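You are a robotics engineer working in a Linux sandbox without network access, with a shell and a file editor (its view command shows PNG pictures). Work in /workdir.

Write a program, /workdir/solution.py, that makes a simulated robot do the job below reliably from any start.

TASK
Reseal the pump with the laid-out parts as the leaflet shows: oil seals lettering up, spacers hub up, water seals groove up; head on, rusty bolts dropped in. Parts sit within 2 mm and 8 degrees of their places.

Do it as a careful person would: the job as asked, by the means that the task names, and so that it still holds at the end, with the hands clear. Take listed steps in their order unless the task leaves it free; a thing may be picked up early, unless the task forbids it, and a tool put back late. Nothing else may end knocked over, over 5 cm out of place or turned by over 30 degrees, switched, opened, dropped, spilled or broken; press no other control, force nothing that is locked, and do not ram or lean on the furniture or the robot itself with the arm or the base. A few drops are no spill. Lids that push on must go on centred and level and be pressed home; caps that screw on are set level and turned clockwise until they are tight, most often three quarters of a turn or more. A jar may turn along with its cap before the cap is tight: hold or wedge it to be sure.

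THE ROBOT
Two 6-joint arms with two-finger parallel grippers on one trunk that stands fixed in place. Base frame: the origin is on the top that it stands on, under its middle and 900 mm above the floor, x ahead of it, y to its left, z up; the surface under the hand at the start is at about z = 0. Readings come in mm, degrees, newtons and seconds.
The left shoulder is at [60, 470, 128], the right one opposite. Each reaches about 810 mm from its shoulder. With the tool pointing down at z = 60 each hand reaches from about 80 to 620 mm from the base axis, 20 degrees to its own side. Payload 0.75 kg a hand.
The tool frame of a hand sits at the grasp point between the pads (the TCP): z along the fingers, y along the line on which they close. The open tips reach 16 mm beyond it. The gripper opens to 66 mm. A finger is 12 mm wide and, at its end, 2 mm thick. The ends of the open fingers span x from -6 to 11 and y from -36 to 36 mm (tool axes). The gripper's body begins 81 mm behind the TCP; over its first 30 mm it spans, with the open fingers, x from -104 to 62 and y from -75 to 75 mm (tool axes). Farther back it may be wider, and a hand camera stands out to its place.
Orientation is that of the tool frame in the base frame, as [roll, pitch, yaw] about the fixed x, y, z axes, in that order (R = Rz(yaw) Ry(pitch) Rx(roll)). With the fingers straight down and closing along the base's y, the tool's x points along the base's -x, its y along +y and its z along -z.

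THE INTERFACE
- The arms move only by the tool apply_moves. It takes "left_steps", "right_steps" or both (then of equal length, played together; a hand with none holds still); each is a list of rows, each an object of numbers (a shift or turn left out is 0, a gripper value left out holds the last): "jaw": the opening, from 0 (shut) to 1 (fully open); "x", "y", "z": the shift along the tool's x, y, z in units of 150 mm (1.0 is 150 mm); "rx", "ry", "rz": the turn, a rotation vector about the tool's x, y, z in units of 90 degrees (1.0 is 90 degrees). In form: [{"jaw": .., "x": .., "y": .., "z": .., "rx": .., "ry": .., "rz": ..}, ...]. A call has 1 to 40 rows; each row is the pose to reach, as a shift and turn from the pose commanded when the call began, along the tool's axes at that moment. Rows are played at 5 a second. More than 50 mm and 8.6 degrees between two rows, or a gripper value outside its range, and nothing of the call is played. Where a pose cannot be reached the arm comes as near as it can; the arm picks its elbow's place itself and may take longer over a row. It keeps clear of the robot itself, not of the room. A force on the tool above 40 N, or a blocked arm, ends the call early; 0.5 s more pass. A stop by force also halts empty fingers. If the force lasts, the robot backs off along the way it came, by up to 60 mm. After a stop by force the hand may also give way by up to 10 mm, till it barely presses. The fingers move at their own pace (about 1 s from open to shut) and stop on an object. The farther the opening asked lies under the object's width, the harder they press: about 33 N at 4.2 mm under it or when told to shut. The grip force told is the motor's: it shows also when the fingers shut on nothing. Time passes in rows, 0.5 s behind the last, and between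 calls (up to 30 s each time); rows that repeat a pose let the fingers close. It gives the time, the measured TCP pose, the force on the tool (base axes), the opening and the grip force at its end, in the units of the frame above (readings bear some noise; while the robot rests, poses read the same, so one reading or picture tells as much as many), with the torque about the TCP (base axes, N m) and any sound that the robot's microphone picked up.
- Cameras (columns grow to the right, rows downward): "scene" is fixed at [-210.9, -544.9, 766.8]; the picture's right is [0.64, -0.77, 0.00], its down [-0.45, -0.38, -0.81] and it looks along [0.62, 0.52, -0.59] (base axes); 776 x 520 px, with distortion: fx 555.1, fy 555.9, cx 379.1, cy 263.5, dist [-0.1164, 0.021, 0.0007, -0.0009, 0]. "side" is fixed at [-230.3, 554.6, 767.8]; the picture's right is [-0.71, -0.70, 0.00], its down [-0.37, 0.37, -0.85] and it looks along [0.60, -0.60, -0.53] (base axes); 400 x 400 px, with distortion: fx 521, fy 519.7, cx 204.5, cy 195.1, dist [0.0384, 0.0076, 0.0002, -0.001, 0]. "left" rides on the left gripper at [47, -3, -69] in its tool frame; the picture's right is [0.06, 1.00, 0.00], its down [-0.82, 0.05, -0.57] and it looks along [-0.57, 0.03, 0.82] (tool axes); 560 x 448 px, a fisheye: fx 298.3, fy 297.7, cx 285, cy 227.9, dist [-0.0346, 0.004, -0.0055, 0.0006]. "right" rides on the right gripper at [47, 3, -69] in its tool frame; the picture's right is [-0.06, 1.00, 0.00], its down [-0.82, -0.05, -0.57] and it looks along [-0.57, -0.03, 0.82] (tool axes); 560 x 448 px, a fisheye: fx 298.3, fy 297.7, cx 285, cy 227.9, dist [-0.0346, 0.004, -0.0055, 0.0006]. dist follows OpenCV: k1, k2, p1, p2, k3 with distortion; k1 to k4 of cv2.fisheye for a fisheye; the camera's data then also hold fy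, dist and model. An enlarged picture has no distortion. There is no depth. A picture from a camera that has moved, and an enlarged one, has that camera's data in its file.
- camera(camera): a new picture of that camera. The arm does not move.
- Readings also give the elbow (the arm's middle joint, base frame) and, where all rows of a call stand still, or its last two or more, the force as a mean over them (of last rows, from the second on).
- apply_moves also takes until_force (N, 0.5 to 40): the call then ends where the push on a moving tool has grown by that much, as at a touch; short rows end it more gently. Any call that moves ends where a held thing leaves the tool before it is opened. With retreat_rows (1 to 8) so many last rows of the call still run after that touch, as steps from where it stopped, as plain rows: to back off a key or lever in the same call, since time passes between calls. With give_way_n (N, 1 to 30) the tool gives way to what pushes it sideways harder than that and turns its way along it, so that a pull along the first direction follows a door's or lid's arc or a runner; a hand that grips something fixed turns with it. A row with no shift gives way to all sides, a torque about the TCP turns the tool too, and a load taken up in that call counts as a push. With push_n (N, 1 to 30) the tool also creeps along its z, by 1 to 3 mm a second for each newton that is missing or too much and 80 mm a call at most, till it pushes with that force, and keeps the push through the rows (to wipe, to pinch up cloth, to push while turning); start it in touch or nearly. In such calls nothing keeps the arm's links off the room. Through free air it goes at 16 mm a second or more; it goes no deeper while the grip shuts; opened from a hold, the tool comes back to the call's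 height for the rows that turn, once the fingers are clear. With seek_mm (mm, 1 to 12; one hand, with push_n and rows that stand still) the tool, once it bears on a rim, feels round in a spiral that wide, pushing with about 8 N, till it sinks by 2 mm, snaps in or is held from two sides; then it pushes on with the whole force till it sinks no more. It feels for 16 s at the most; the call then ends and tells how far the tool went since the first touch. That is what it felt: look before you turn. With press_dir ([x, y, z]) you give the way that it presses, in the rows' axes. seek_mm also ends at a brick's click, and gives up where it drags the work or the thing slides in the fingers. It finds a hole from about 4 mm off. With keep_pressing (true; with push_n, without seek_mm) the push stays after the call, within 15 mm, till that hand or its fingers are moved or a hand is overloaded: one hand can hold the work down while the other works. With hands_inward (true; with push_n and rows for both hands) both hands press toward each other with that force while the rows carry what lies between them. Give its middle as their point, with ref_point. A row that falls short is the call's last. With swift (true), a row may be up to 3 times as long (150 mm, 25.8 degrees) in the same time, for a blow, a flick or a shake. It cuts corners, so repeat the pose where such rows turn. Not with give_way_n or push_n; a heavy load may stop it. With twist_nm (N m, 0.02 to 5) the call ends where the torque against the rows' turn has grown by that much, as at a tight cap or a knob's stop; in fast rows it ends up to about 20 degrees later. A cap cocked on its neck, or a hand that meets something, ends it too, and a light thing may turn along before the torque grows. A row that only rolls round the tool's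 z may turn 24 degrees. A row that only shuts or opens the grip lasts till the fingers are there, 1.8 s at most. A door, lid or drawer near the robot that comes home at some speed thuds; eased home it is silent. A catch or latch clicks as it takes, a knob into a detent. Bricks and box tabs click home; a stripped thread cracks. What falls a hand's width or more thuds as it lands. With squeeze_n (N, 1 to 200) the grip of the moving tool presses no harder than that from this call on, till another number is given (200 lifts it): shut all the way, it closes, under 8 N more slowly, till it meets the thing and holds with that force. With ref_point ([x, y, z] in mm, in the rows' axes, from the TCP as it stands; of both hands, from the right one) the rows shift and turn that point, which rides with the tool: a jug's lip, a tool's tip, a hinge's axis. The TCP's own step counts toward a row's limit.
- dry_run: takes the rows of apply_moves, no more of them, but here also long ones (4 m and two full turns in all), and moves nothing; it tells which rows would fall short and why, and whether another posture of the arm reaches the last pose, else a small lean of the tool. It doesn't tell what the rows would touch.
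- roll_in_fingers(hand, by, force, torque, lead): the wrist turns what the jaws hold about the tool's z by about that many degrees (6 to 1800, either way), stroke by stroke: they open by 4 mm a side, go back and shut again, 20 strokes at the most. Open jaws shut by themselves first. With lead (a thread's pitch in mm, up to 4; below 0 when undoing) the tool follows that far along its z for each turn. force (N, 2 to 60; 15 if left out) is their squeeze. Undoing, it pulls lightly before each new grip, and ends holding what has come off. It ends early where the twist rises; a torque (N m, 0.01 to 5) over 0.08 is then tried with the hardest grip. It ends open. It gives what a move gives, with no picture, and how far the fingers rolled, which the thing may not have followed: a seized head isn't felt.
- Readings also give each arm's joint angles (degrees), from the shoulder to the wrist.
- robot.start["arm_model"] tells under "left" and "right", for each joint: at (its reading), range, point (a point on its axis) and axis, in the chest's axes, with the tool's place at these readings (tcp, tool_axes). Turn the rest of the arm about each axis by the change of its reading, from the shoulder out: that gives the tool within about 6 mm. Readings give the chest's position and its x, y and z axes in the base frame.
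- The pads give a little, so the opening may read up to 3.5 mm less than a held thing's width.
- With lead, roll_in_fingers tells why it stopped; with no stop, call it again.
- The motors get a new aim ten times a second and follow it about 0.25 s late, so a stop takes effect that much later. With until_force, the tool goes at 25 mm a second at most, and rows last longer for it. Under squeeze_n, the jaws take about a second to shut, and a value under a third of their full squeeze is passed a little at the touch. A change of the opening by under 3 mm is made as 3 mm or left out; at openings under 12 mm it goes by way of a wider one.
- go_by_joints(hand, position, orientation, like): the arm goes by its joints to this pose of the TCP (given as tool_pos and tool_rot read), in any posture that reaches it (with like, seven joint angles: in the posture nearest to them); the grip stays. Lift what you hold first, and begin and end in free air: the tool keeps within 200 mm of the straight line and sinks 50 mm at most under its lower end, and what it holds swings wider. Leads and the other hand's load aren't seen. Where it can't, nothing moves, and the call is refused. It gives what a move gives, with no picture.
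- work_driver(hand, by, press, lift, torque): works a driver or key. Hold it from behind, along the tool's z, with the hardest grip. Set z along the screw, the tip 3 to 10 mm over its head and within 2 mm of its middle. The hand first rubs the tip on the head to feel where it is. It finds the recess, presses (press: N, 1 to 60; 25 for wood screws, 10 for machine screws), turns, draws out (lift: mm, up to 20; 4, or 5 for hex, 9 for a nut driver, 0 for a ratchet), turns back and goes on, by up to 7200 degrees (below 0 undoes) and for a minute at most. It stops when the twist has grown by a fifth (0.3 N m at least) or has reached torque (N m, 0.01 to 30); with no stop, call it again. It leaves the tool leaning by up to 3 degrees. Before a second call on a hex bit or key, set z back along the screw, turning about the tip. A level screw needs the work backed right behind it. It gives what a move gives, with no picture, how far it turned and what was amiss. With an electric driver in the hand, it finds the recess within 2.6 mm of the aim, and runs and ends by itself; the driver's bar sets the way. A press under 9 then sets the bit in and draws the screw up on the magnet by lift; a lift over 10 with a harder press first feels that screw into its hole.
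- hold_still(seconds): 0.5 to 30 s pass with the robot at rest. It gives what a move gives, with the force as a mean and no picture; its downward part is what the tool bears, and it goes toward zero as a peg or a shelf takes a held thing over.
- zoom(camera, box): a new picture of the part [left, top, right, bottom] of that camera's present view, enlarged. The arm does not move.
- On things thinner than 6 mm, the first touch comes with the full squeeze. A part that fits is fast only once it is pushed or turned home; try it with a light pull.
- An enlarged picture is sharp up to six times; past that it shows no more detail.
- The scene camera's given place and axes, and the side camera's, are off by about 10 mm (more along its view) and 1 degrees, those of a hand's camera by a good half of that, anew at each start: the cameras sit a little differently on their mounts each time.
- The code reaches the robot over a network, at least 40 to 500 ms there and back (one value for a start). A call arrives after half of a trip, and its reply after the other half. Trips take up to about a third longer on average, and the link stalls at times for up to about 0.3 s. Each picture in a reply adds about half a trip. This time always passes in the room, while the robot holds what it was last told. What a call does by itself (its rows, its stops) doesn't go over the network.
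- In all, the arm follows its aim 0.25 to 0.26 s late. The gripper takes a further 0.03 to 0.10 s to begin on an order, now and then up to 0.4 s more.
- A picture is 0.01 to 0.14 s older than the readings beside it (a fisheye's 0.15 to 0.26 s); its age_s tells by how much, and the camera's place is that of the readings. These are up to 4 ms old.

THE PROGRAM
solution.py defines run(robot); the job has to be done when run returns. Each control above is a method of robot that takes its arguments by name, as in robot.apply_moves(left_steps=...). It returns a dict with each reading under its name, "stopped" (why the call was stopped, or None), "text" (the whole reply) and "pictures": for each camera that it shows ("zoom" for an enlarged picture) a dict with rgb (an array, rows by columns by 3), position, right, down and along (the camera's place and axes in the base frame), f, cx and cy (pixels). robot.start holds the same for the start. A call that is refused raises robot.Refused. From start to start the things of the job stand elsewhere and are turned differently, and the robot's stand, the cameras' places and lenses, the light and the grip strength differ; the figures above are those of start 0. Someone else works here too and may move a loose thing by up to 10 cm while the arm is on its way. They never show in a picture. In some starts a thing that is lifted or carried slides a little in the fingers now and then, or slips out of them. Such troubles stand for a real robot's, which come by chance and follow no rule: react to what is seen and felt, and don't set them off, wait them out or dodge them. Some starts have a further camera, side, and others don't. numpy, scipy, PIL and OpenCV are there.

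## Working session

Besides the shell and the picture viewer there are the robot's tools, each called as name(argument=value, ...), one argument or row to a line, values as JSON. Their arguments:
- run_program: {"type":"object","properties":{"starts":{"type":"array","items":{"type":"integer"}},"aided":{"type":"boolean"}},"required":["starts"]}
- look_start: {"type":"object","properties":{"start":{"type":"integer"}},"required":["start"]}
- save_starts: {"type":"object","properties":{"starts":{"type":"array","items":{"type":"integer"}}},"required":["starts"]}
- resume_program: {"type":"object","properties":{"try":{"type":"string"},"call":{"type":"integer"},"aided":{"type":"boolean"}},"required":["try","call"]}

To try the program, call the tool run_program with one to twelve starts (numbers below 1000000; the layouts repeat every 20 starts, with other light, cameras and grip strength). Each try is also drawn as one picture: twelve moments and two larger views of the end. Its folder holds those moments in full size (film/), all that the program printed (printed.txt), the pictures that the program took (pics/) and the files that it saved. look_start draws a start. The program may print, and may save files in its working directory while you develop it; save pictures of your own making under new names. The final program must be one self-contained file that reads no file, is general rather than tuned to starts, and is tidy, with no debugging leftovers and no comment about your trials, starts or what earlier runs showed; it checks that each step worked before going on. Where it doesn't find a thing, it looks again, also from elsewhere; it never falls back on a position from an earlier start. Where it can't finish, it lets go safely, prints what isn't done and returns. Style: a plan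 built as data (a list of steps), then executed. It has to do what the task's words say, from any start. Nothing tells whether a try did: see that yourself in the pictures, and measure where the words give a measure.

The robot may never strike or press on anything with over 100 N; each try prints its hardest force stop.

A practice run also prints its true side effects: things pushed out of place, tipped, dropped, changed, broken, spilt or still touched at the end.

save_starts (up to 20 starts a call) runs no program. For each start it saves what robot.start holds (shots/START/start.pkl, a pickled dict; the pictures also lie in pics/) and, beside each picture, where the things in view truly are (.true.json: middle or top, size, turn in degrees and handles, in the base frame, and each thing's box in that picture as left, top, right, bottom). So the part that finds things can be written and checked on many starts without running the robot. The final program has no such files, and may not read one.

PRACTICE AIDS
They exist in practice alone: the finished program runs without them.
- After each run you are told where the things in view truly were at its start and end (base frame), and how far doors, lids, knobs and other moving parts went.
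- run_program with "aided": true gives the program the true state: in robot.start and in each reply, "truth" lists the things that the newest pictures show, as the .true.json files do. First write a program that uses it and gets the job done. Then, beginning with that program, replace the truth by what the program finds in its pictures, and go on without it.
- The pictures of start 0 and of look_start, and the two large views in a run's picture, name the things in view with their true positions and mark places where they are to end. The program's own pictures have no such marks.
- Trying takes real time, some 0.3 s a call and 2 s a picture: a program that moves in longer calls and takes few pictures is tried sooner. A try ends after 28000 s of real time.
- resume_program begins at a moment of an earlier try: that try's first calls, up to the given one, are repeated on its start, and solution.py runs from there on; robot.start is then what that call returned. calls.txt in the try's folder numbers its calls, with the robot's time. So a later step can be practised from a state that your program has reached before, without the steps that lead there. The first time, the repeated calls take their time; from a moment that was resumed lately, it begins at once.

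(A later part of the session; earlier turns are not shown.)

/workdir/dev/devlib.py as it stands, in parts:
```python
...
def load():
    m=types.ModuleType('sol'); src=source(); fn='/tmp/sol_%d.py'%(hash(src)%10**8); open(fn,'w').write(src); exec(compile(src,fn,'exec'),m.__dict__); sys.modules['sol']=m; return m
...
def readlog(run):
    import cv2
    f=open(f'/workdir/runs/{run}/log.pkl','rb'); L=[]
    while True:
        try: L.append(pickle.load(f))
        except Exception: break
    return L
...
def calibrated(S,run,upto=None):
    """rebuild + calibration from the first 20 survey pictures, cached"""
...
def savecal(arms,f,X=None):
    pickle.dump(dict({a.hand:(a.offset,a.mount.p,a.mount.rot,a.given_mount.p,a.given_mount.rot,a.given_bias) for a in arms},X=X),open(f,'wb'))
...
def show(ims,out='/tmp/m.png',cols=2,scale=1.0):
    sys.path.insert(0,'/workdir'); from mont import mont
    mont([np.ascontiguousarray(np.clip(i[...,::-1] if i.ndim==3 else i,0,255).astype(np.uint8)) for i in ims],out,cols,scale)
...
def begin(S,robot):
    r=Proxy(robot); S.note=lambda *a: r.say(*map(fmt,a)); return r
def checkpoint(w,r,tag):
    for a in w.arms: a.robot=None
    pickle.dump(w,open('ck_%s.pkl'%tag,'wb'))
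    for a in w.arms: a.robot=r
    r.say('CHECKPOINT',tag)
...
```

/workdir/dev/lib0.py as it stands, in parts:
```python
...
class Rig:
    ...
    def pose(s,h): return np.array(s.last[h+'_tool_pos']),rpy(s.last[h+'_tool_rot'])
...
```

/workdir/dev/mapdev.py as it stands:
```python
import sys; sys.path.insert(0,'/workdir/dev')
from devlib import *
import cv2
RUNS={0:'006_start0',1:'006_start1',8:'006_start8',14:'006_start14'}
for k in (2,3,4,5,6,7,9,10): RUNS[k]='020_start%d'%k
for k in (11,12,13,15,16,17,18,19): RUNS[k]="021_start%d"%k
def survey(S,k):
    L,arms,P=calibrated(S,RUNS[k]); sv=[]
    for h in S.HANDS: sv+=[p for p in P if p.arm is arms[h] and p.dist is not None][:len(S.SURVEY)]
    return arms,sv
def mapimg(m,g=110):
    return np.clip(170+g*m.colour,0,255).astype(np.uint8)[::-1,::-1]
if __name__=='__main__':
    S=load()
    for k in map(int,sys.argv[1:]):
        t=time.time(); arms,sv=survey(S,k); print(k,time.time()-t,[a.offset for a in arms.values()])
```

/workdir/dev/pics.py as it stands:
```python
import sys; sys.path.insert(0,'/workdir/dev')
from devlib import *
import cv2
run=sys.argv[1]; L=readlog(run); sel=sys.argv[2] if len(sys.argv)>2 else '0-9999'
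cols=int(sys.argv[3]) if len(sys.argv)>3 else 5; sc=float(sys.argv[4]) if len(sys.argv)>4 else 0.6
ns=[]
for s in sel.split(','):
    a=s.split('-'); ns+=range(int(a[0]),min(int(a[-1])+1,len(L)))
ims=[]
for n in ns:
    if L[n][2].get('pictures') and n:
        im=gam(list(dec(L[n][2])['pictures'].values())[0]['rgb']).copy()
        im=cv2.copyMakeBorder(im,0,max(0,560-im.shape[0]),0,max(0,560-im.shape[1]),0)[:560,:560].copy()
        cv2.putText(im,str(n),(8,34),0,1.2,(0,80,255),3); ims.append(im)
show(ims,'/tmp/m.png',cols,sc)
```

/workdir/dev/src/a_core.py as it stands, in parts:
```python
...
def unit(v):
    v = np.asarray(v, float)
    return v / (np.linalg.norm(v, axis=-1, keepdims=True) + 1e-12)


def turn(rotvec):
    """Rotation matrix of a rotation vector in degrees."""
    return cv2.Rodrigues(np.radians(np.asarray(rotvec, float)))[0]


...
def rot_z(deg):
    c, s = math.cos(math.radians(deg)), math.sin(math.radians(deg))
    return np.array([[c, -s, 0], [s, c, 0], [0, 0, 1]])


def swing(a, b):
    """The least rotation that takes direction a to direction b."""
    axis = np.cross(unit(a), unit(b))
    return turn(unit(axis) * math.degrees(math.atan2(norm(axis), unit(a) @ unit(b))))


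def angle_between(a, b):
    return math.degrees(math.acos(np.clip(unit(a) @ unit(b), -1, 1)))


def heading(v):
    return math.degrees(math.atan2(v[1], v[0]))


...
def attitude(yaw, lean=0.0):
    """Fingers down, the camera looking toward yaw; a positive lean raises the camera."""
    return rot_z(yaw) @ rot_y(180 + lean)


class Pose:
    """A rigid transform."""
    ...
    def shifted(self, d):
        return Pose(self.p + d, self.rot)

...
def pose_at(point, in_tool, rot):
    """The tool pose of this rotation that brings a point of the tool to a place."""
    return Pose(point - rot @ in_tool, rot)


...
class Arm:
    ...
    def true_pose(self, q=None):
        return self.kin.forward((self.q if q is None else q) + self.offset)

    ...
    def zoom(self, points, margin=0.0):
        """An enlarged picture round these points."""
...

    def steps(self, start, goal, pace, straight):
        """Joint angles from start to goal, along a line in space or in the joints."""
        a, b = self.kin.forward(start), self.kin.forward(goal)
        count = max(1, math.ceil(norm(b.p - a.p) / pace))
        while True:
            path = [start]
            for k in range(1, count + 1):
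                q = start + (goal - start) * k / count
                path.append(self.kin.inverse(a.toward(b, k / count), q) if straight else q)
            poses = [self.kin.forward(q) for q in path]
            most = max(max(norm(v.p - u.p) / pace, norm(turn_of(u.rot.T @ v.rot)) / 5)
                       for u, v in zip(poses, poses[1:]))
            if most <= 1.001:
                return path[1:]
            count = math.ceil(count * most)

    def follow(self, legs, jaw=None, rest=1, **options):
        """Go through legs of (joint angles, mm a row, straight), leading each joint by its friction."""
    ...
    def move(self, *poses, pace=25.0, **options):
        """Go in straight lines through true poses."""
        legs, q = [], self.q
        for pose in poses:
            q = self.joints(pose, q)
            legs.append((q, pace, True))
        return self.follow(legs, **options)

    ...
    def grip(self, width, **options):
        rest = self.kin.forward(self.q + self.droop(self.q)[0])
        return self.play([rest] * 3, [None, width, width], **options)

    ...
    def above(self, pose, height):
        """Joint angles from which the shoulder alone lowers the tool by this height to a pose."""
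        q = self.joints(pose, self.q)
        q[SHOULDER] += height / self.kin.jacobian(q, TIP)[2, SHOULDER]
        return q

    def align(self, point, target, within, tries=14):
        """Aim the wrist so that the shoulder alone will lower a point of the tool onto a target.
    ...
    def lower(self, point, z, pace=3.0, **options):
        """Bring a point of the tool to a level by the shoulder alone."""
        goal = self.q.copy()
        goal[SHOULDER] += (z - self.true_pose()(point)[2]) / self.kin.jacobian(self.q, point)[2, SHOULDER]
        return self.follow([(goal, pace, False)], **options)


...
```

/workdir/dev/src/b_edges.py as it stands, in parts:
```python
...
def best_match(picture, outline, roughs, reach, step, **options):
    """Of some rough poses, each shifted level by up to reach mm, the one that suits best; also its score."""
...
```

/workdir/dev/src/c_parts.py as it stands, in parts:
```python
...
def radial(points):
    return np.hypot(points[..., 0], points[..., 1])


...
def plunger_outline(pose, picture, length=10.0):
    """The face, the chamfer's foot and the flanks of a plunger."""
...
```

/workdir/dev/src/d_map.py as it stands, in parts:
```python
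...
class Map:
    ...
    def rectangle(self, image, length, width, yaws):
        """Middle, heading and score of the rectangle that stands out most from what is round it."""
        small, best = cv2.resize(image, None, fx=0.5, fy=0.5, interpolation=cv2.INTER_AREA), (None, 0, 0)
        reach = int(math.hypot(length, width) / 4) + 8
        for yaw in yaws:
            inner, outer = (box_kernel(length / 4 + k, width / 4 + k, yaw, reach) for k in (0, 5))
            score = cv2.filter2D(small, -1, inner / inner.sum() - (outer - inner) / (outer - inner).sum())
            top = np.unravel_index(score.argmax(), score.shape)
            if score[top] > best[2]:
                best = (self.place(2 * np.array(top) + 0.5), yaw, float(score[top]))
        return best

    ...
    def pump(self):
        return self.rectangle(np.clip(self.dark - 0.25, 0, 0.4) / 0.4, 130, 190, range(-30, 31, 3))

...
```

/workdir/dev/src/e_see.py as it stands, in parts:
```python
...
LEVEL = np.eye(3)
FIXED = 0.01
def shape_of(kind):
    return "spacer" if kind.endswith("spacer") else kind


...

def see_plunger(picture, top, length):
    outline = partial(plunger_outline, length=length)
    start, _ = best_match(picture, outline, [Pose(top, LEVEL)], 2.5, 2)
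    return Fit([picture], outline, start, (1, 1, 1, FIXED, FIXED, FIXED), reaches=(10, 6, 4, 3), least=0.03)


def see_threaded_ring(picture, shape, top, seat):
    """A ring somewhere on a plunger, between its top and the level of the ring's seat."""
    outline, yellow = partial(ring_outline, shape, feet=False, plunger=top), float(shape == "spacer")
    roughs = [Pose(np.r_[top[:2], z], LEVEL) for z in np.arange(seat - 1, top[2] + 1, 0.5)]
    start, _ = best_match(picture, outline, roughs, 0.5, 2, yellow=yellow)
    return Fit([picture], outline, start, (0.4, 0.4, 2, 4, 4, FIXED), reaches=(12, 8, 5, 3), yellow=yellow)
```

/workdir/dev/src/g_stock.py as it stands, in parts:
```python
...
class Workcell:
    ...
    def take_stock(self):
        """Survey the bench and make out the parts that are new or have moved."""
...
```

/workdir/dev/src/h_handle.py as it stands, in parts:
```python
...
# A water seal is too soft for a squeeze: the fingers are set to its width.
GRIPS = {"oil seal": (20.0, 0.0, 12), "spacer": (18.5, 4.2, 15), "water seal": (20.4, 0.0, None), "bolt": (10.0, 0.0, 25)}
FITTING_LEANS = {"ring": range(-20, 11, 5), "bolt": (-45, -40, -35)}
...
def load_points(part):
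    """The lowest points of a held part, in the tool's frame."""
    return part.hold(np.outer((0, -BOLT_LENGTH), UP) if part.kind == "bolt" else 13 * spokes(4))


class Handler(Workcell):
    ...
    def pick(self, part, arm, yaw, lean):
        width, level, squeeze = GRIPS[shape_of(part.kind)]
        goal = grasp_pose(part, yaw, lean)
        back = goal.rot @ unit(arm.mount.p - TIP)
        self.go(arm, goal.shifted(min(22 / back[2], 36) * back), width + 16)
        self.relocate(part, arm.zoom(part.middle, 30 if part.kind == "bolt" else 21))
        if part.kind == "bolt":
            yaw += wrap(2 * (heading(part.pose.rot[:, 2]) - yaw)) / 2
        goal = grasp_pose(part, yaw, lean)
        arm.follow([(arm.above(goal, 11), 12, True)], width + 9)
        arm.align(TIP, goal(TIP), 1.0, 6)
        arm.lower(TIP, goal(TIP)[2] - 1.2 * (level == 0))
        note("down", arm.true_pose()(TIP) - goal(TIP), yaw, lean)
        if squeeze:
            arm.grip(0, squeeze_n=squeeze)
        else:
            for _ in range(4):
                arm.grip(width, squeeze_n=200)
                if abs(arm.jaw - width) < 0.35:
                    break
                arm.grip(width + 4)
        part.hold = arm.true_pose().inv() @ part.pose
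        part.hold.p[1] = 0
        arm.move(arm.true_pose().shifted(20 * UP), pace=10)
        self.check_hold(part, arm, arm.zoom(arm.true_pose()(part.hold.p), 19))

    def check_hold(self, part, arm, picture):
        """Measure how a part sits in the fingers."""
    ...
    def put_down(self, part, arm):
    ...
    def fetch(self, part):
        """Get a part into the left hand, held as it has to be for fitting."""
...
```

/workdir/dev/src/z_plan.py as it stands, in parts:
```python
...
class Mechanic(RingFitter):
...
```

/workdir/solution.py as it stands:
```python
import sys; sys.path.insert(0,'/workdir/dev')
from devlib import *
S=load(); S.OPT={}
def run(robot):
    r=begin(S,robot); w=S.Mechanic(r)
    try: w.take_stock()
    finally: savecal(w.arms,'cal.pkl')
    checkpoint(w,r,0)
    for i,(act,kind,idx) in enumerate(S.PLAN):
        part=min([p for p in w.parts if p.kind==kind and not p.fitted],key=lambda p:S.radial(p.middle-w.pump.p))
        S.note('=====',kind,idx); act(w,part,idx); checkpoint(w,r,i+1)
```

```bash
cd /workdir && cat runs/022_start0/out.txt; head -12 runs/022_start0/calls.txt; tail -3 runs/022_start0/calls.txt
```

```text
[44] spacers [[0.44 [438.  26.   0.]] [0.45 [290.  24.   0.]] [0.34 [ 372. -262.    0.]]]
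[46] pump [390.34 207.25  81.04] 0.18 0.91 [1.00 0.96 1.00 0.67 1.00 0.89]
[48] pump [390.5  207.66  81.63] 0.26 0.94 [1.00 0.92 1.00 0.75 1.00 0.95]
[50] inspect oil seal [355.  95.   0.] [354.78  95.45   1.14] 0.25 0.81
[52] inspect oil seal [440.  81.   0.] [441.13  81.35  -1.33] 0.26 0.98
[54] inspect water seal [491.  49.   0.] [491.36  48.68  -1.08] 0.23 1.00
[57] inspect water seal [344. -91.   0.] [343.21 -90.64   1.45] 10.46 0.91
[59] inspect water seal [ 266. -184.    0.] [ 265.96 -182.72    0.03] 0.16 0.92
[61] inspect oil seal [ 211. -200.    0.] [ 211.74 -198.95   -0.39] 0.01 0.98
[61] stock [[head [548.5 -31.5  24. ]] [water seal [491.37  48.68   1.92]] [water seal [ 265.96 -182.71    3.03]] [water seal [343.63 -90.29   4.4 ]] [oil seal [441.14  81.35   1.67]] [oil seal [354.77  95.45   4.14]] [oil seal [ 211.74 -198.95    2.61]] [clean spacer [438.  26.   3.]] [clean spacer [290.  24.   3.]] [scuffed spacer [ 372. -262.    3.]] [bolt [348.    8.    4.1]] [bolt [423.  -33.    4.1]] [bolt [281.  -20.    4.1]] [bolt [216.  -71.    4.1]] [bolt [224.   17.    4.1]]]
[61] CHECKPOINT 0
[61] ===== oil seal 0
[61] fetch oil seal [354.78  95.45   1.14] [1.50 -100 10] [1.50 left -100 10]
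[64] relocate oil seal [355.15  94.28  -1.  ] [ 0.37 -1.17 -2.14] 0.13 1.00
[67] down [ 0.03 -0.13  0.64] -100 10
[70] hold oil seal [ 1.18  0.68 17.16] [ 0.01  0.68 -0.25] 1.74 0.80 jaw 19.00
[72] hold oil seal [ 1.34  0.66 16.56] [ 0.16 -0.02 -0.6 ] 1.50 0.84 jaw 19.00
[72] plunger 0 [ 0.12 -0.56 -0.06] 0.92 [0.05 0.04 0.51]
[75] hooked [-0.43 -0.06 -3.81]
[80] on plunger oil seal 0 [-0.59  0.54 -0.72] 0.73 1.00 top [-0.49  0.11 -0.4 ] 0.90
[80] CHECKPOINT 1
[80] ===== oil seal 1
[80] fetch oil seal [441.13  81.35  -1.33] [0.75 0 -5] [0.75 left 0 -5]
[82] relocate oil seal [441.18  81.76  -1.46] [ 0.05  0.41 -0.13] 0.17 1.00
[84] down [ 1.37 -0.98  0.27] 0 -5
[87] hold oil seal [ 4.69  0.74 17.15] [-0.51  0.74 -0.85] 3.35 0.70 jaw 19.20
[89] hold oil seal [ 4.69  0.71 17.1 ] [-0.   -0.03 -0.05] 0.84 0.75 jaw 19.20
[89] plunger 1 [-0.13 -0.41 -0.43] 0.93 [0.05 0.07 0.51]
[92] hooked [-0.18 -0.37 -5.02]
[97] on plunger oil seal 1 [ 0.25 -0.84 12.82] 1.65 0.46 top [-0.13  1.61 -0.01] 0.77
[101] pressed 0 [-0.22  0.36 -1.21] 15.10 [1.40 -1.50 7.50]
[102] pressed 5 [-0.02  0.27 -1.31] [-6.30 6.30 9.60]
[105] on plunger oil seal 1 [-0.4   0.54 -0.46] 0.72 1.00 top [-1.13 -3.93  0.09] 0.55
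[105] CHECKPOINT 2
[105] ===== oil seal 2
[105] fetch oil seal [ 211.74 -198.95   -0.39] None [0.00 right -30 0]
[108] relocate oil seal [ 212.96 -199.91   -0.13] [ 1.22 -0.96  0.27] 0.16 0.99
[111] down [-0.06  0.6   0.02] -30 0
[114] hold oil seal [ 2.76  0.39 15.78] [-0.17  0.39 -0.45] 3.32 0.73 jaw 19.40
[116] put down [152.56  -2.22   0.3 ] [-0.56  2.23 -0.49]
[118] fetch oil seal [152.56  -2.22   0.3 ] [0.00 -160 0] [0.00 left -160 0]
[121] relocate oil seal [151.24  -4.64   1.15] [-1.32 -2.42  0.85] 0.55 0.97
[124] down [0.44 0.09 0.81] -160 0
[127] hold oil seal [ 1.89  0.73 15.55] [-0.16  0.73 -0.96] 4.09 0.65 jaw 19.40
[129] hold oil seal [ 2.04  0.69 16.03] [ 0.15 -0.04  0.48] 2.99 0.78 jaw 19.40
[129] plunger 2 [-0.12 -0.53 -0.49] 0.92 [0.04 0.04 0.45]
[133] hooked [-0.25 -0.05 -6.77]
[138] on plunger oil seal 2 [-0.44  0.56 -0.83] 0.76 1.00 top [-0.34  0.22 -0.42] 0.88
[138] CHECKPOINT 3
[138] ===== scuffed spacer 0
[138] fetch scuffed spacer [ 372. -262.    0.] None [0.00 right -50 0]
[141] relocate scuffed spacer [ 372.47 -261.97    0.38] [0.47 0.03 0.38] 0.51 0.80
[147] down [-0.62 -0.27  0.68] -50 0
[150] hold scuffed spacer [ 2.15  0.53 20.81] [-0.2   0.53 -0.34] 0.30 0.73 jaw 17.70
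[152] put down [150.62  -4.47   0.45] [ 1.37  4.39 -0.64]
[154] fetch scuffed spacer [150.62  -4.47   0.45] [0.00 -160 0] [0.00 left -160 0]
[157] relocate scuffed spacer [149.81  -6.46   1.75] [-0.81 -1.99  1.3 ] 0.49 0.84
[160] down [ 0.19 -0.25 -0.23] -160 0
[163] hold scuffed spacer [ 2.64  0.55 19.31] [-0.04  0.55 -0.46] 0.62 0.76 jaw 17.70
[165] hold scuffed spacer [ 2.76  0.5  19.09] [ 0.12 -0.05 -0.22] 0.60 0.77 jaw 17.70
[165] plunger 0 [-0.07  0.05 -0.72] 0.97 [0.05 0.05 0.48]
[169] hooked [-0.03  0.15 -6.35]
[174] on plunger spacer 0 [-0.21  0.02 -0.21] 0.24 0.82 top [-0.59 -0.17 -0.01] 0.90
[174] CHECKPOINT 4
[174] ===== clean spacer 1
[174] fetch clean spacer [438.  26.   0.] [2.25 -70 -15] [2.25 left -70 -15]
[176] relocate clean spacer [439.56  26.03  -0.13] [ 1.56  0.03 -0.13] 0.30 0.82
[179] down [-0.19 -0.48  1.88] -70 -15
[182] hold clean spacer [ 7.32  0.53 21.93] [ 0.72  0.53 -0.45] 0.20 0.82 jaw 17.70
[184] hold clean spacer [ 7.42  0.5  21.82] [ 0.11 -0.04 -0.1 ] 0.24 0.83 jaw 17.70
[184] plunger 1 [-0.23  1.82 -0.17] 0.69 [0.06 0.21 0.67]
[189] hooked [ 0.15  0.47 -6.6 ]
[194] on plunger spacer 1 [0.27 0.05 2.61] 4.94 0.45 top [ 0.36  1.76 -0.13] 0.58
[198] pressed 0 [-0.61 -3.92  2.04] 15.80 [-3.30 1.60 6.60]
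[199] pressed 5 [-0.54 -3.95 -0.75] [7.00 -8.20 13.10]
[202] on plunger spacer 1 [ 0.05 -0.93  0.47] 1.34 0.81 top [-0.48  2.21 -0.11] 0.38
[202] CHECKPOINT 5
[202] ===== clean spacer 2
[202] fetch clean spacer [290.  24.   0.] [0.00 -150 0] [0.00 left -150 0]
[204] relocate clean spacer [288.78  23.72   0.32] [-1.22 -0.28  0.32] 0.39 0.85
[207] down [ 0.12 -0.07  1.7 ] -150 0
[210] hold clean spacer [ 2.73  0.46 20.97] [-0.    0.46 -0.73] 0.52 0.79 jaw 17.70
[212] hold clean spacer [ 2.69  0.44 20.99] [-0.04 -0.02  0.03] 0.54 0.74 jaw 17.70
[212] plunger 2 [-0.13  0.06 -0.45] 0.98 [0.05 0.05 0.49]
[216] hooked [-0.71 -0.06 -6.75]
[221] on plunger spacer 2 [-0.34 -0.04 -0.43] 0.46 0.86 top [-0.11 -0.06 -0.31] 0.87
[221] CHECKPOINT 6
[221] ===== water seal 0
[221] fetch water seal [491.36  48.68  -1.08] [3.00 -60 -20] [3.00 left -60 -20]
[223] relocate water seal [491.59  48.76  -1.38] [ 0.24  0.08 -0.3 ] 0.24 0.93
[227] down [ 0.99 -0.19  0.65] -60 -20
[230] hold water seal [ 5.34  0.62 18.54] [-0.98  0.62  0.09] 1.38 0.74 jaw 20.60
[232] hold water seal [ 5.35  0.63 18.56] [0.01 0.01 0.02] 0.27 0.80 jaw 20.60
[232] plunger 0 [-0.31  0.01  0.05] 0.91 [0.08 0.31 0.51]
[236] hooked [-0.5   0.11 -1.3 ]
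[241] on plunger water seal 0 [-0.24  0.01 -0.57] 0.03 0.96 top [-0.17 -0.5  -0.02] 0.77
[241] CHECKPOINT 7
[241] ===== water seal 1
[241] fetch water seal [343.21 -90.64   1.45] [54.87 -100 -20] [12.20 right 40 -10]
[244] relocate water seal [343.99 -90.18   1.56] [0.78 0.46 0.11] 10.96 0.84
[246] down [1.03 0.64 1.86] 40 -10
[249] hold water seal [ 5.79  0.48 18.92] [-0.04  0.48 -0.1 ] 1.33 0.77 jaw 20.70
[251] put down [161.41   8.15  -2.13] [2.56 3.73 2.01]
[253] fetch water seal [161.41   8.15  -2.13] [0.00 -160 0] [0.00 left -160 0]
[256] relocate water seal [159.92   6.05   0.79] [-1.49 -2.1   2.93] 0.54 0.96
[259] down [-0.61 -0.56  0.36] -160 0
[262] hold water seal [ 3.48  0.56 16.29] [ 0.47  0.56 -0.22] 1.04 0.79 jaw 20.70
[264] hold water seal [ 3.55  0.54 16.4 ] [ 0.07 -0.01  0.1 ] 0.67 0.64 jaw 20.70
[264] plunger 1 [-1.03 -1.2   0.05] 0.80 [0.09 0.08 0.66]
[269] hooked [ 0.68  0.95 -6.1 ]
[274] on plunger water seal 1 [ 0.62  0.68 -0.6 ] 2.82 0.45 top [ 0.49  3.28 -0.05] 0.57
[274] CHECKPOINT 8
[274] ===== water seal 2
[274] fetch water seal [ 265.96 -182.72    0.03] None [0.00 right -30 0]
[277] relocate water seal [ 266.97 -183.09    0.  ] [ 1.01 -0.38 -0.03] 0.32 0.98
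[279] down [ 0.36 -0.68 -0.07] -30 0
[282] hold water seal [ 5.04  0.12 16.7 ] [0.84 0.12 0.67] 9.95 0.05 jaw 20.70
1 1.0 s go_by_joints
2 2.0 s go_by_joints
3 5.5 s apply_moves
4 8.1 s apply_moves
5 8.5 s camera
6 12.8 s apply_moves
7 13.2 s camera
8 16.8 s apply_moves
9 17.1 s camera
10 22.0 s apply_moves
11 22.4 s camera
12 26.1 s apply_moves
280 595.8 s apply_moves
281 597.2 s apply_moves
282 597.5 s zoom
```

```bash
cd /workdir && python dev/pics.py 022_start0 72-105,129-138,232-241,264-282 6 0.45; cat runs/022_start12/out.txt
```

```text
[44] spacers [[0.46 [399. 174.   0.]] [0.43 [ 481. -131.    0.]] [0.35 [ 304. -112.    0.]]]
[46] pump [ 87.52 438.44  81.38] 4.88 0.18 [0.00 0.00 0.36 0.09 0.06 0.31]
[48] pump [ 89.68 438.56  81.46] 6.89 0.15 [0.00 0.15 0.30 0.24 0.03 0.15]
```

View /tmp/m.png

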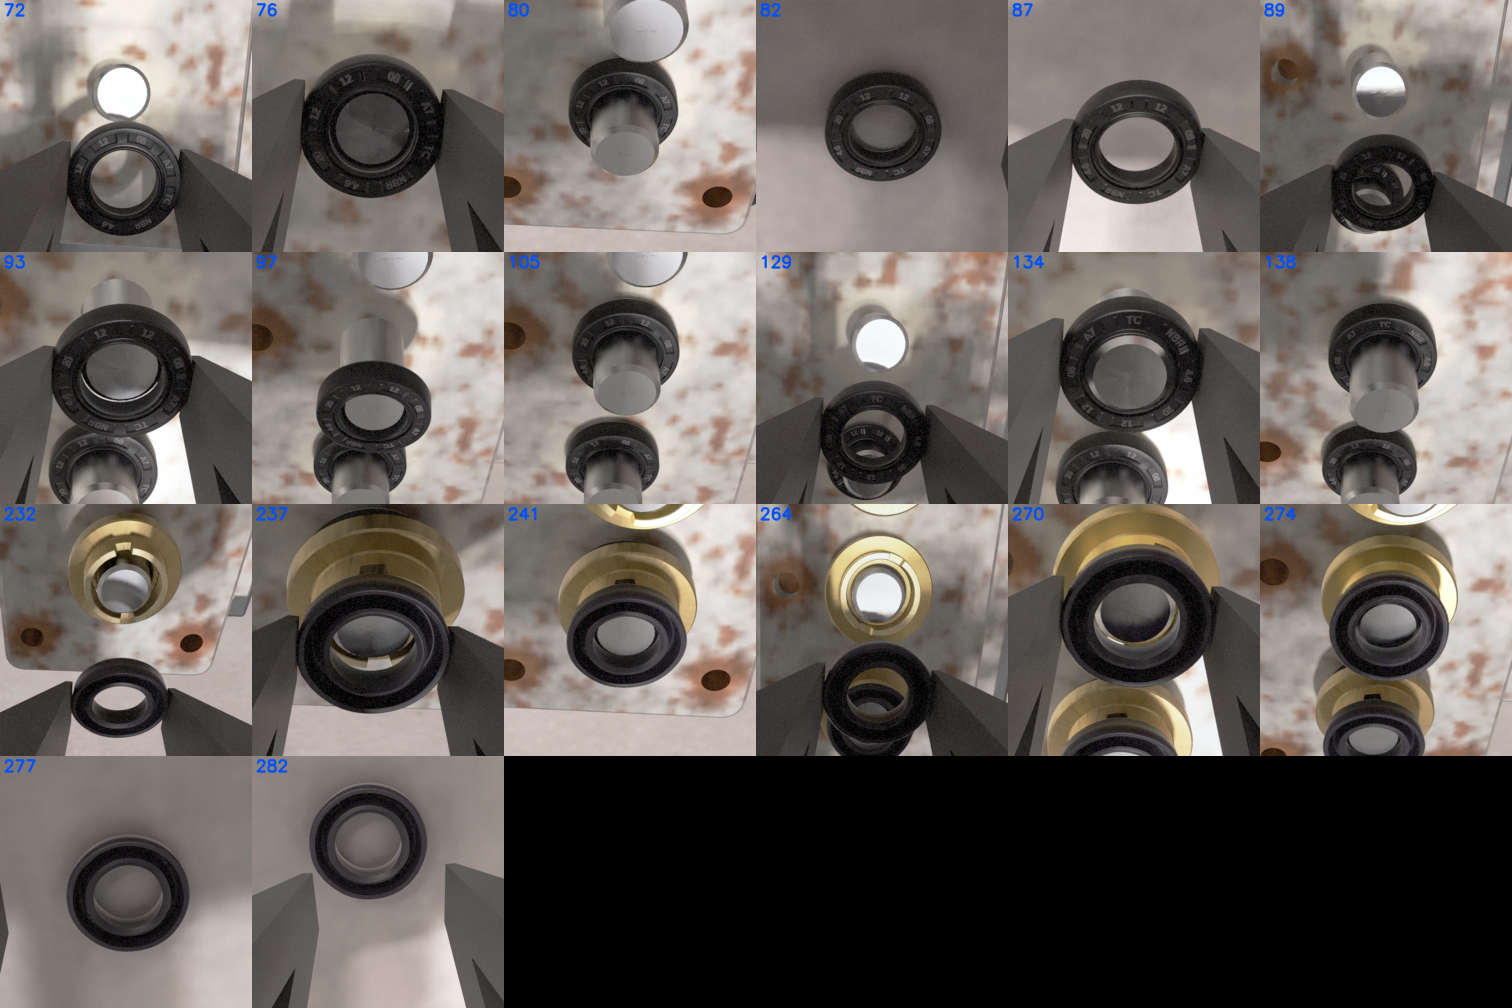

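```bash
cd /workdir && cat > /tmp/t4.py <<'E'
import sys; sys.path.insert(0,'/workdir/dev')
from mapdev import *
S=load(); RUNS[12]='022_start12'
arms,sv=survey(S,12); m=S.Map(sv); print(m.pump())
m2=S.Map(sv,81.0)
show([mapimg(m),mapimg(m2)],'/tmp/m.png',2,0.8)
L=readlog('022_start0')
for n in list(range(225,230))+list(range(245,249))+list(range(258,262))+list(range(278,282)):
    r=L[n][2]; k=L[n][1]; h='left' if 'left_steps' in k else 'right'
    if L[n][0]=='apply_moves': print(n,h,k[h+'_steps'][-1].get('jaw',0)*66,r[h+'_gripper_width'],r[h+'_gripper_force'])
E
python /tmp/t4.py
```

```text
(array([100.5, 462.5,   0. ]), 0, 0.5434925556182861)
225 left 0 29.4 0.1
226 left 0 29.4 0.1
227 left 0 29.4 0.0
228 left 20.4 20.6 0.1
229 left 0 20.6 0.1
245 right 29.4 29.6 0.1
246 right 0 29.6 0.2
247 right 20.4 20.7 0.7
248 right 0 20.7 0.9
258 left 0 29.6 0.0
259 left 0 29.6 0.0
260 left 20.4 20.7 0.1
261 left 0 20.7 0.1
278 right 29.4 29.8 0.1
279 right 0 29.8 0.1
280 right 20.4 20.7 0.0
281 right 0 20.7 0.1
```

View /tmp/m.png

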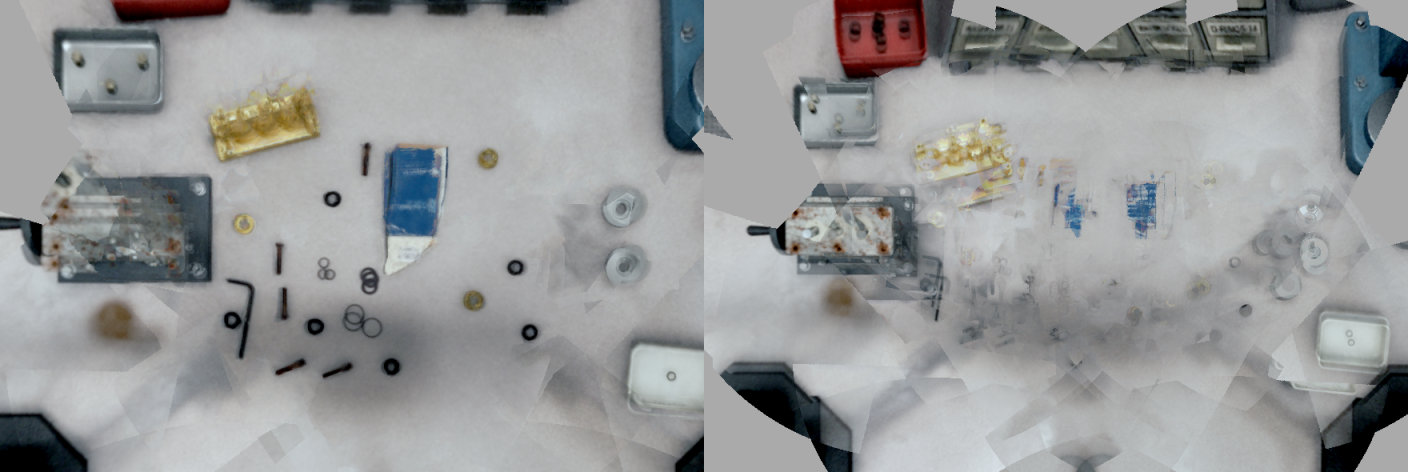

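```bash
cd /workdir && python - <<'E'
p='dev/src/d_map.py'; s=open(p).read()
s=s.replace('''            score = cv2.filter2D(small, -1, inner / inner.sum() - (outer - inner) / (outer - inner).sum())''','''            score = cv2.filter2D(small, -1, inner / inner.sum() - (outer - inner) / (outer - inner).sum(),
                                 borderType=cv2.BORDER_CONSTANT)''')
open(p,'w').write(s)
p='dev/src/e_see.py'; s=open(p).read()
s=s[:s.index('def see_plunger')]+'''def see_plunger(picture, pump, index, floor):
    """The top of a plunger, which can slide up and down; rings hide it up to a level above the pump's top."""
    def outline(pose, picture):
        return plunger_outline(pose, picture, min(10.0, pose.p[2] - pump.p[2] - floor))

    roughs = [Pose(pump(np.r_[PLUNGERS[index, :2], z]), LEVEL) for z in np.arange(13.5, 22.6, 0.75)]
    start, _ = best_match(picture, outline, roughs, 1.0, 2)
    start = Pose(np.r_[roughs[0].p[:2], start.p[2]], LEVEL) if False else start
    return Fit([picture], outline, start, (0.7, 0.7, 1.5, FIXED, FIXED, FIXED), reaches=(8, 6, 4, 3), least=0.03)


'''+s[s.index('def see_threaded_ring'):]
open(p,'w').write(s)
p='dev/src/h_handle.py'; s=open(p).read()
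s=s.replace('''                arm.grip(width, squeeze_n=200)
                if abs(arm.jaw - width) < 0.35:''','''                arm.grip(width - 0.25, squeeze_n=200)
                if abs(arm.jaw - width) < 0.3:''').replace('"water seal": (20.4,','"water seal": (20.25,')
open(p,'w').write(s)
E
cat > /tmp/t5.py <<'E'
import sys; sys.path.insert(0,'/workdir/dev')
from devlib import *
S=load(); L,arms,P=calibrated(S,'022_start0'); PP={p.n:p for p in P}
pump=S.Pose((390.5,207.66,81.63),S.rot_z(.26)); ims=[]
for n,i,fl in ((72,0,0),(80,0,4.6),(89,1,0),(97,1,0),(105,1,4.6),(129,2,0),(138,2,4.6),(165,0,4.6),(174,0,12.7),(184,1,4.6),(194,1,12.7),(202,1,12.7),(212,2,4.6),(221,2,12.7),(232,0,12.7),(264,1,12.7)):
    f=S.see_plunger(PP[n],pump,i,fl); print(n,i,pump.inv()(f.pose.p)-S.PLUNGERS[i],round(f.share,2),f.deviation[:3])
E
python /tmp/t5.py
```

```text
72 0 [ 0.17 -0.55 -0.47] 0.92 [0.06 0.04 0.58]
80 0 [-0.28 -0.97 -1.01] 0.87 [0.07 0.39 0.43]
89 1 [-0.11 -0.43 -0.5 ] 0.92 [0.05 0.08 0.54]
97 1 [ 0.15 -1.44 -3.23] 0.73 [0.08 0.46 0.51]
105 1 [-0.3  -0.98 -7.96] 0.89 [0.07 0.38 0.44]
129 2 [-0.09 -0.55 -0.68] 0.92 [0.05 0.04 0.47]
138 2 [-0.49 -0.02 -0.59] 0.88 [0.07 0.4  0.43]
165 0 [ 0.07 -0.53 -0.96] 0.98 [0.05 0.05 0.5 ]
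174 0 [-0.51 -0.82 -0.93] 0.9 [0.07 0.42 0.46]
184 1 [-0.2  -0.47 -7.89] 0.94 [0.07 0.18 0.65]
194 1 [-0.32 -0.34 -7.31] 0.79 [0.09 0.48 0.57]
202 1 [-0.51 -1.12 -8.16] 0.94 [0.07 0.42 0.48]
212 2 [-0.24 -0.47 -0.93] 0.98 [0.05 0.06 0.53]
221 2 [-0.23 -1.48 -2.24] 0.85 [0.06 0.4  0.44]
232 0 [-0.33 -0.03  0.04] 0.91 [0.08 0.31 0.52]
264 1 [-0.32 -0.43 -7.73] 0.9 [0.07 0.08 0.64]
```

```bash
cd /workdir && sed -i '/if False else start/d' dev/src/e_see.py && cat > dev/exp7.py <<'E'
import sys; sys.path.insert(0,'/workdir/dev')
from devlib import *
S=load(); S.OPT={}
from sol import *
note=lambda *a: S.note(*a)
VAR={'straight':None,
 'short':[(2,2.2,1),(-1.0,-0.3,1),(-0.8,-1.5,0.5),(-0.4,-2,0.1)],
 'half':[(2,2.2,1),(-1.0,-0.3,1),(-0.7,-1.2,0.5)]}
def look(w,shape,index):
    arm,top=w.left,w.plungers[index]; seat=w.pump.p[2]
    rot=attitude(heading(-w.pump.rot[:,1]),-12); middle=np.r_[top[:2],(seat+top[2])/2]
    arm.move(pose_at(middle,TIP+38*unit(TIP-arm.mount.p),rot),jaw=40,pace=12)
    pic=arm.zoom(middle,22); f=see_threaded_ring(pic,shape,top,seat); g=see_plunger(pic,w.pump,index,0)
    return f,g
def trial(w,part,index,var):
    arm,shape,ahead=w.left,shape_of(part.kind),-w.pump.rot[:,1]; tilt=22 if VAR[var] else 0
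    def ring_at(forward,up,share):
        rot=attitude(heading(ahead),math.degrees(math.asin(part.hold.rot[0,2])))
        rot=turn(np.cross(UP,ahead)*tilt*share)@swing(rot@part.hold.rot[:,2],UP)@rot
        return pose_at(w.plungers[index]+forward*ahead+up*UP,part.hold.p,rot)
    w.go(arm,ring_at(15,16,0.5),load=load_points(part))
    pic=arm.zoom([w.plungers[index],arm.true_pose()(part.hold.p)],15); w.check_hold(part,arm,pic)
    f=see_plunger(pic,w.pump,index,0); w.plungers[index]=top=f.pose.p; z0=w.pump.inv()(top)[2]
    if VAR[var]:
        path=[ring_at(*v) for v in VAR[var]]
        arm.move(ring_at(2,12,1),ring_at(2,8,1),pace=6); arm.align(part.hold.p,path[0](part.hold.p),0.6,6); arm.move(*path,pace=1.5)
    else:
        arm.move(ring_at(0,12,0),pace=6); arm.follow([(arm.above(ring_at(0,0,0),4),4,True)])
        arm.align(part.hold.p,top,0.3,10); arm.lower(part.hold.p,top[2]-0.8,1.5)
    end=arm.true_pose()(part.hold.p)-top
    arm.zoom(top,17); arm.grip(arm.jaw+6,squeeze_n=200); part.hold=None; arm.move(arm.true_pose().shifted(10*UP),pace=5)
    f,g=look(w,shape,index); z=f.pose.p[2]-w.pump.p[2]
    note('RESULT',shape,var,'end',end,'z0',z0,'ring',z,'tilt',angle_between(f.pose.rot[:,2],UP),f.share,'plunger',w.pump.inv()(g.pose.p)[2],g.share)
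    rot=attitude(heading(ahead))
    if z>2:
        face=np.r_[top[:2],f.pose.p[2]+4.6]
        arm.move(pose_at(face+10*UP,TIP+0.6*EY,rot),pose_at(face+6*UP,TIP+0.6*EY,rot),jaw=15,pace=10); arm.align(TIP+0.6*EY,face,0.6,6)
        for d in (2,4.5,8):
            arm.lower(TIP,face[2]-d,1.5); e=arm.true_pose()(TIP)-face; pic=arm.zoom(top-6*UP,22)
            f=see_threaded_ring(pic,shape,top,w.pump.p[2]); g=see_plunger(pic,w.pump,index,0); z=f.pose.p[2]-w.pump.p[2]
            note('  tap',d,e,'ring',z,f.share,'plunger',w.pump.inv()(g.pose.p)[2],g.share)
            if z<2 and f.share>0.6: break
        arm.move(pose_at(face+10*UP,TIP,rot),pace=6)
        f,g=look(w,shape,index); z=f.pose.p[2]-w.pump.p[2]; note('  after',z,f.share,'plunger',w.pump.inv()(g.pose.p)[2],g.share)
    # take it off again
    base=np.r_[top[:2],w.pump.p[2]+max(z,0)]
    arm.move(pose_at(base+28*UP,TIP+0.6*EY,rot),pose_at(base+8*UP,TIP+0.6*EY,rot),jaw=28,pace=10); arm.align(TIP+0.6*EY,base,0.4,6); arm.lower(TIP,base[2]-0.5*(z<2))
    arm.grip(0,squeeze_n=12) if shape!='water seal' else arm.grip(19.5,squeeze_n=200)
    part.hold=arm.true_pose().inv()@Pose(base,LEVEL); arm.move(arm.true_pose().shifted(32*UP),pace=3)
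    w.check_hold(part,arm,arm.zoom(arm.true_pose()(part.hold.p),19)); w.put_down(part,arm)
def run(robot):
    r=begin(S,robot); w=S.Mechanic(r)
    try: w.take_stock()
    finally: savecal(w.arms,'cal.pkl')
    checkpoint(w,r,0)
    for kind,count in (('oil seal',12),('water seal',9)):
        part=min([p for p in w.parts if p.kind==kind],key=lambda p:S.radial(p.middle-w.pump.p))
        for i in range(count):
            var=list(VAR)[i%3]; w.fetch(part); trial(w,part,1+(i//3)%2,var)
E
cp dev/exp7.py solution.py
```

```text
(no output)
```

run_program(
  starts=[12,16,17],
)

```text
start 12: the program crashed; ended at 259 s after 112 calls; force stops 0; side effects: oil seal is still touched; picture: runs/023_start12/film.png
truly, at the start (base frame, mm): oil seal middle [346.0, -165.0, 2.0], turned 93.0 degrees; oil seal middle [265.0, -184.0, 2.0], turned 132.0 degrees; oil seal middle [429.0, 63.0, 2.0], turned -132.0 degrees; clean brass spacer middle [481.0, -129.0, 4.0], turned -175.0 degrees; clean brass spacer middle [397.0, 175.0, 4.0], turned 135.0 degrees; scuffed brass spacer middle [304.0, -112.0, 4.0], turned 102.0 degrees; water seal middle [271.0, 85.0, 3.0], turned -84.0 degrees; water seal middle [278.0, 189.0, 3.0], turned -153.0 degrees; water seal middle [221.0, -11.0, 3.0], turned 85.0 degrees; brass pump head middle [518.0, 149.0, 24.0], turned 105.0 degrees; rusty bolt middle [478.0, 23.0, 4.0], turned -4.0 degrees; rusty bolt middle [354.0, 130.0, 4.0], turned -1.0 degrees; rusty bolt middle [299.0, 123.0, 4.0], turned -179.0 degrees; rusty bolt middle [219.0, 116.0, 4.0], turned -68.0 degrees; rusty bolt middle [215.0, 57.0, 4.0], turned -68.0 degrees; right pump plunger middle [390.0, 280.0, 84.0], slid to -3.5 (shut -4.0,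 open 4.0)
truly, at the end (base frame, mm): oil seal middle [346.0, -165.0, 2.0], turned 93.0 degrees; oil seal middle [265.0, -184.0, 2.0], turned 132.0 degrees; oil seal middle [392.0, 310.0, 130.0], turned -134.0 degrees; clean brass spacer middle [481.0, -129.0, 4.0], turned -175.0 degrees; clean brass spacer middle [397.0, 175.0, 4.0], turned 135.0 degrees; scuffed brass spacer middle [304.0, -112.0, 4.0], turned 102.0 degrees; water seal middle [271.0, 85.0, 3.0], turned -84.0 degrees; water seal middle [278.0, 189.0, 3.0], turned -153.0 degrees; water seal middle [221.0, -11.0, 3.0], turned 85.0 degrees; brass pump head middle [518.0, 149.0, 24.0], turned 105.0 degrees; rusty bolt middle [478.0, 23.0, 4.0], turned -4.0 degrees; rusty bolt middle [354.0, 130.0, 4.0], turned -1.0 degrees; rusty bolt middle [299.0, 123.0, 4.0], turned -179.0 degrees; rusty bolt middle [219.0, 116.0, 4.0], turned -68.0 degrees; rusty bolt middle [215.0, 57.0, 4.0], turned -68.0 degrees; middle pump plunger middle [390.0, 310.0, 85.0], slid to -2.8 (shut -4.0, open 4.0)
truly, parts that move: right pump plunger slides from -4 (shut) to 4 (open) mm: -3.5 at the start, -3.5 to -3.5 on the way, -3.5 at the end; left pump plunger slides from -4 (shut) to 4 (open) mm: -0 at the start, -0 to -0 on the way, -0 at the end; torn carton flap turns from 0 (shut) to 120 (open) degrees: -0 at the start, -0 to -0 on the way, -0 at the end; middle pump plunger slides from -4 (shut) to 4 (open) mm: 3.5 at the start, -4.2 to 3.5 on the way, -2.8 at the end
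Traceback (most recent call last):
  File "solution.py", line 59, in run
    var=list(VAR)[i%3]; w.fetch(part); trial(w,part,1+(i//3)%2,var)
                                       ~~~~~^^^^^^^^^^^^^^^^^^^^^^^
  File "solution.py", line 50, in trial
    w.check_hold(part,arm,arm.zoom(arm.true_pose()(part.hold.p),19)); w.put_down(part,arm)
    ~~~~~~~~~~~~^^^^^^^^^^^^^^^^^^^^^^^^^^^^^^^^^^^^^^^^^^^^^^^^^^^^
  File "/tmp/sol_49500584.py", line 1574, in check_hold
    raise Lost("the %s is not in the fingers" % part.kind)
sol.Lost: the oil seal is not in the fingers

start 16: the program crashed; ended at 964 s after 579 calls; force stops 0; side effects: none; picture: runs/023_start16/film.png
truly, at the start (base frame, mm): oil seal middle [437.0, -51.0, 2.0], turned -37.0 degrees; oil seal middle [513.0, 76.0, 2.0], turned -78.0 degrees; oil seal middle [217.0, -161.0, 2.0], turned -88.0 degrees; clean brass spacer middle [424.0, 70.0, 4.0], turned 20.0 degrees; clean brass spacer middle [342.0, -73.0, 6.0], turned 33.0 degrees; scuffed brass spacer middle [333.0, -248.0, 4.0], turned -93.0 degrees; water seal middle [474.0, 89.0, 3.0], turned -177.0 degrees; water seal middle [268.0, -159.0, 3.0], turned -65.0 degrees; water seal middle [369.0, 80.0, 3.0], turned -98.0 degrees; brass pump head middle [567.0, -40.0, 24.0], turned 170.0 degrees; rusty bolt middle [435.0, -15.0, 4.0], turned 1.0 degrees; rusty bolt middle [368.0, 11.0, 4.0], turned 4.0 degrees; rusty bolt middle [305.0, 19.0, 4.0], turned -178.0 degrees; rusty bolt middle [240.0, 20.0, 4.0], turned -75.0 degrees; rusty bolt middle [221.0, -52.0, 4.0], turned -94.0 degrees; middle pump plunger middle [390.0, 210.0, 91.0], slid to 3.5 (shut -4.0, open 4.0)
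truly, at the end (base frame, mm): oil seal middle [437.0, -51.0, 2.0], turned -37.0 degrees; oil seal middle [275.0, 167.0, 2.0], turned -52.0 degrees; oil seal middle [217.0, -161.0, 2.0], turned -88.0 degrees; clean brass spacer middle [424.0, 70.0, 4.0], turned 20.0 degrees; clean brass spacer middle [342.0, -73.0, 6.0], turned 33.0 degrees; scuffed brass spacer middle [333.0, -248.0, 4.0], turned -93.0 degrees; water seal middle [474.0, 89.0, 3.0], turned -177.0 degrees; water seal middle [268.0, -159.0, 3.0], turned -65.0 degrees; water seal middle [392.0, 210.0, 98.0], turned -154.0 degrees; brass pump head middle [567.0, -40.0, 24.0], turned 170.0 degrees; rusty bolt middle [435.0, -15.0, 4.0], turned 1.0 degrees; rusty bolt middle [368.0, 11.0, 4.0], turned 4.0 degrees; rusty bolt middle [305.0, 19.0, 4.0], turned -178.0 degrees; rusty bolt middle [240.0, 20.0, 4.0], turned -75.0 degrees; rusty bolt middle [221.0, -52.0, 4.0], turned -94.0 degrees; middle pump plunger middle [390.0, 210.0, 84.0], slid to -3.6 (shut -4.0, open 4.0)
truly, parts that move: middle pump plunger slides from -4 (shut) to 4 (open) mm: 3.5 at the start, -4.2 to 3.5 on the way, -3.6 at the end; torn carton flap turns from 0 (shut) to 120 (open) degrees: -0 at the start, -0 to -0 on the way, -0 at the end; left pump plunger slides from -4 (shut) to 4 (open) mm: -0 at the start, -4.2 to 0.1 on the way, -4.2 at the end; right pump plunger slides from -4 (shut) to 4 (open) mm: -3.5 at the start, -3.5 to -3.5 on the way, -3.5 at the end
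Traceback (most recent call last):
  File "solution.py", line 59, in run
    var=list(VAR)[i%3]; w.fetch(part); trial(w,part,1+(i//3)%2,var)
                                       ~~~~~^^^^^^^^^^^^^^^^^^^^^^^
  File "solution.py", line 50, in trial
    w.check_hold(part,arm,arm.zoom(arm.true_pose()(part.hold.p),19)); w.put_down(part,arm)
    ~~~~~~~~~~~~^^^^^^^^^^^^^^^^^^^^^^^^^^^^^^^^^^^^^^^^^^^^^^^^^^^^
  File "/tmp/sol_84692815.py", line 1574, in check_hold
    raise Lost("the %s is not in the fingers" % part.kind)
sol.Lost: the water seal is not in the fingers

start 17: the program crashed; ended at 312 s after 172 calls; force stops 0; side effects: oil seal is still touched; picture: runs/023_start17/film.png
truly, at the start (base frame, mm): oil seal middle [301.0, -231.0, 2.0], turned 148.0 degrees; oil seal middle [387.0, -24.0, 2.0], turned 88.0 degrees; oil seal middle [274.0, 46.0, 2.0], turned 36.0 degrees; clean brass spacer middle [211.0, -69.0, 4.0], turned 137.0 degrees; clean brass spacer middle [343.0, 125.0, 4.0], turned 59.0 degrees; scuffed brass spacer middle [400.0, 106.0, 4.0], turned 43.0 degrees; water seal middle [253.0, 141.0, 3.0], turned 6.0 degrees; water seal middle [476.0, -164.0, 3.0], turned 79.0 degrees; water seal middle [418.0, 42.0, 3.0], turned -161.0 degrees; brass pump head middle [564.0, 78.0, 24.0], turned 115.0 degrees; rusty bolt middle [467.0, 31.0, 4.0], turned -23.0 degrees; rusty bolt middle [348.0, 63.0, 4.0], turned 4.0 degrees; rusty bolt middle [283.0, 83.0, 4.0], turned 172.0 degrees; rusty bolt middle [225.0, 68.0, 4.0], turned -102.0 degrees; rusty bolt middle [229.0, 10.0, 4.0], turned -80.0 degrees; right pump plunger middle [390.0, 230.0, 84.0], slid to -3.5 (shut -4.0, open 4.0)
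truly, at the end (base frame, mm): oil seal middle [301.0, -231.0, 2.0], turned 148.0 degrees; oil seal middle [387.0, -24.0, 2.0], turned 88.0 degrees; oil seal middle [389.0, 260.0, 129.0], turned -159.0 degrees; clean brass spacer middle [211.0, -69.0, 4.0], turned 137.0 degrees; clean brass spacer middle [343.0, 125.0, 4.0], turned 59.0 degrees; scuffed brass spacer middle [400.0, 106.0, 4.0], turned 43.0 degrees; water seal middle [253.0, 141.0, 3.0], turned 6.0 degrees; water seal middle [476.0, -164.0, 3.0], turned 79.0 degrees; water seal middle [418.0, 42.0, 3.0], turned -161.0 degrees; brass pump head middle [564.0, 78.0, 24.0], turned 115.0 degrees; rusty bolt middle [467.0, 31.0, 4.0], turned -23.0 degrees; rusty bolt middle [348.0, 63.0, 4.0], turned 4.0 degrees; rusty bolt middle [283.0, 83.0, 4.0], turned 172.0 degrees; rusty bolt middle [225.0, 68.0, 4.0], turned -102.0 degrees; rusty bolt middle [229.0, 10.0, 4.0], turned -80.0 degrees; middle pump plunger middle [390.0, 260.0, 84.0], slid to -3.2 (shut -4.0, open 4.0)
truly, parts that move: right pump plunger slides from -4 (shut) to 4 (open) mm: -3.5 at the start, -3.5 to -3.5 on the way, -3.5 at the end; left pump plunger slides from -4 (shut) to 4 (open) mm: -0 at the start, -0 to -0 on the way, -0 at the end; torn carton flap turns from 0 (shut) to 120 (open) degrees: -0 at the start, -0 to -0 on the way, -0 at the end; middle pump plunger slides from -4 (shut) to 4 (open) mm: 3.5 at the start, -3.2 to 4.2 on the way, -3.2 at the end
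Traceback (most recent call last):
  File "solution.py", line 59, in run
    var=list(VAR)[i%3]; w.fetch(part); trial(w,part,1+(i//3)%2,var)
                                       ~~~~~^^^^^^^^^^^^^^^^^^^^^^^
  File "solution.py", line 50, in trial
    w.check_hold(part,arm,arm.zoom(arm.true_pose()(part.hold.p),19)); w.put_down(part,arm)
    ~~~~~~~~~~~~^^^^^^^^^^^^^^^^^^^^^^^^^^^^^^^^^^^^^^^^^^^^^^^^^^^^
  File "/tmp/sol_16800571.py", line 1574, in check_hold
    raise Lost("the %s is not in the fingers" % part.kind)
sol.Lost: the oil seal is not in the fingers
```

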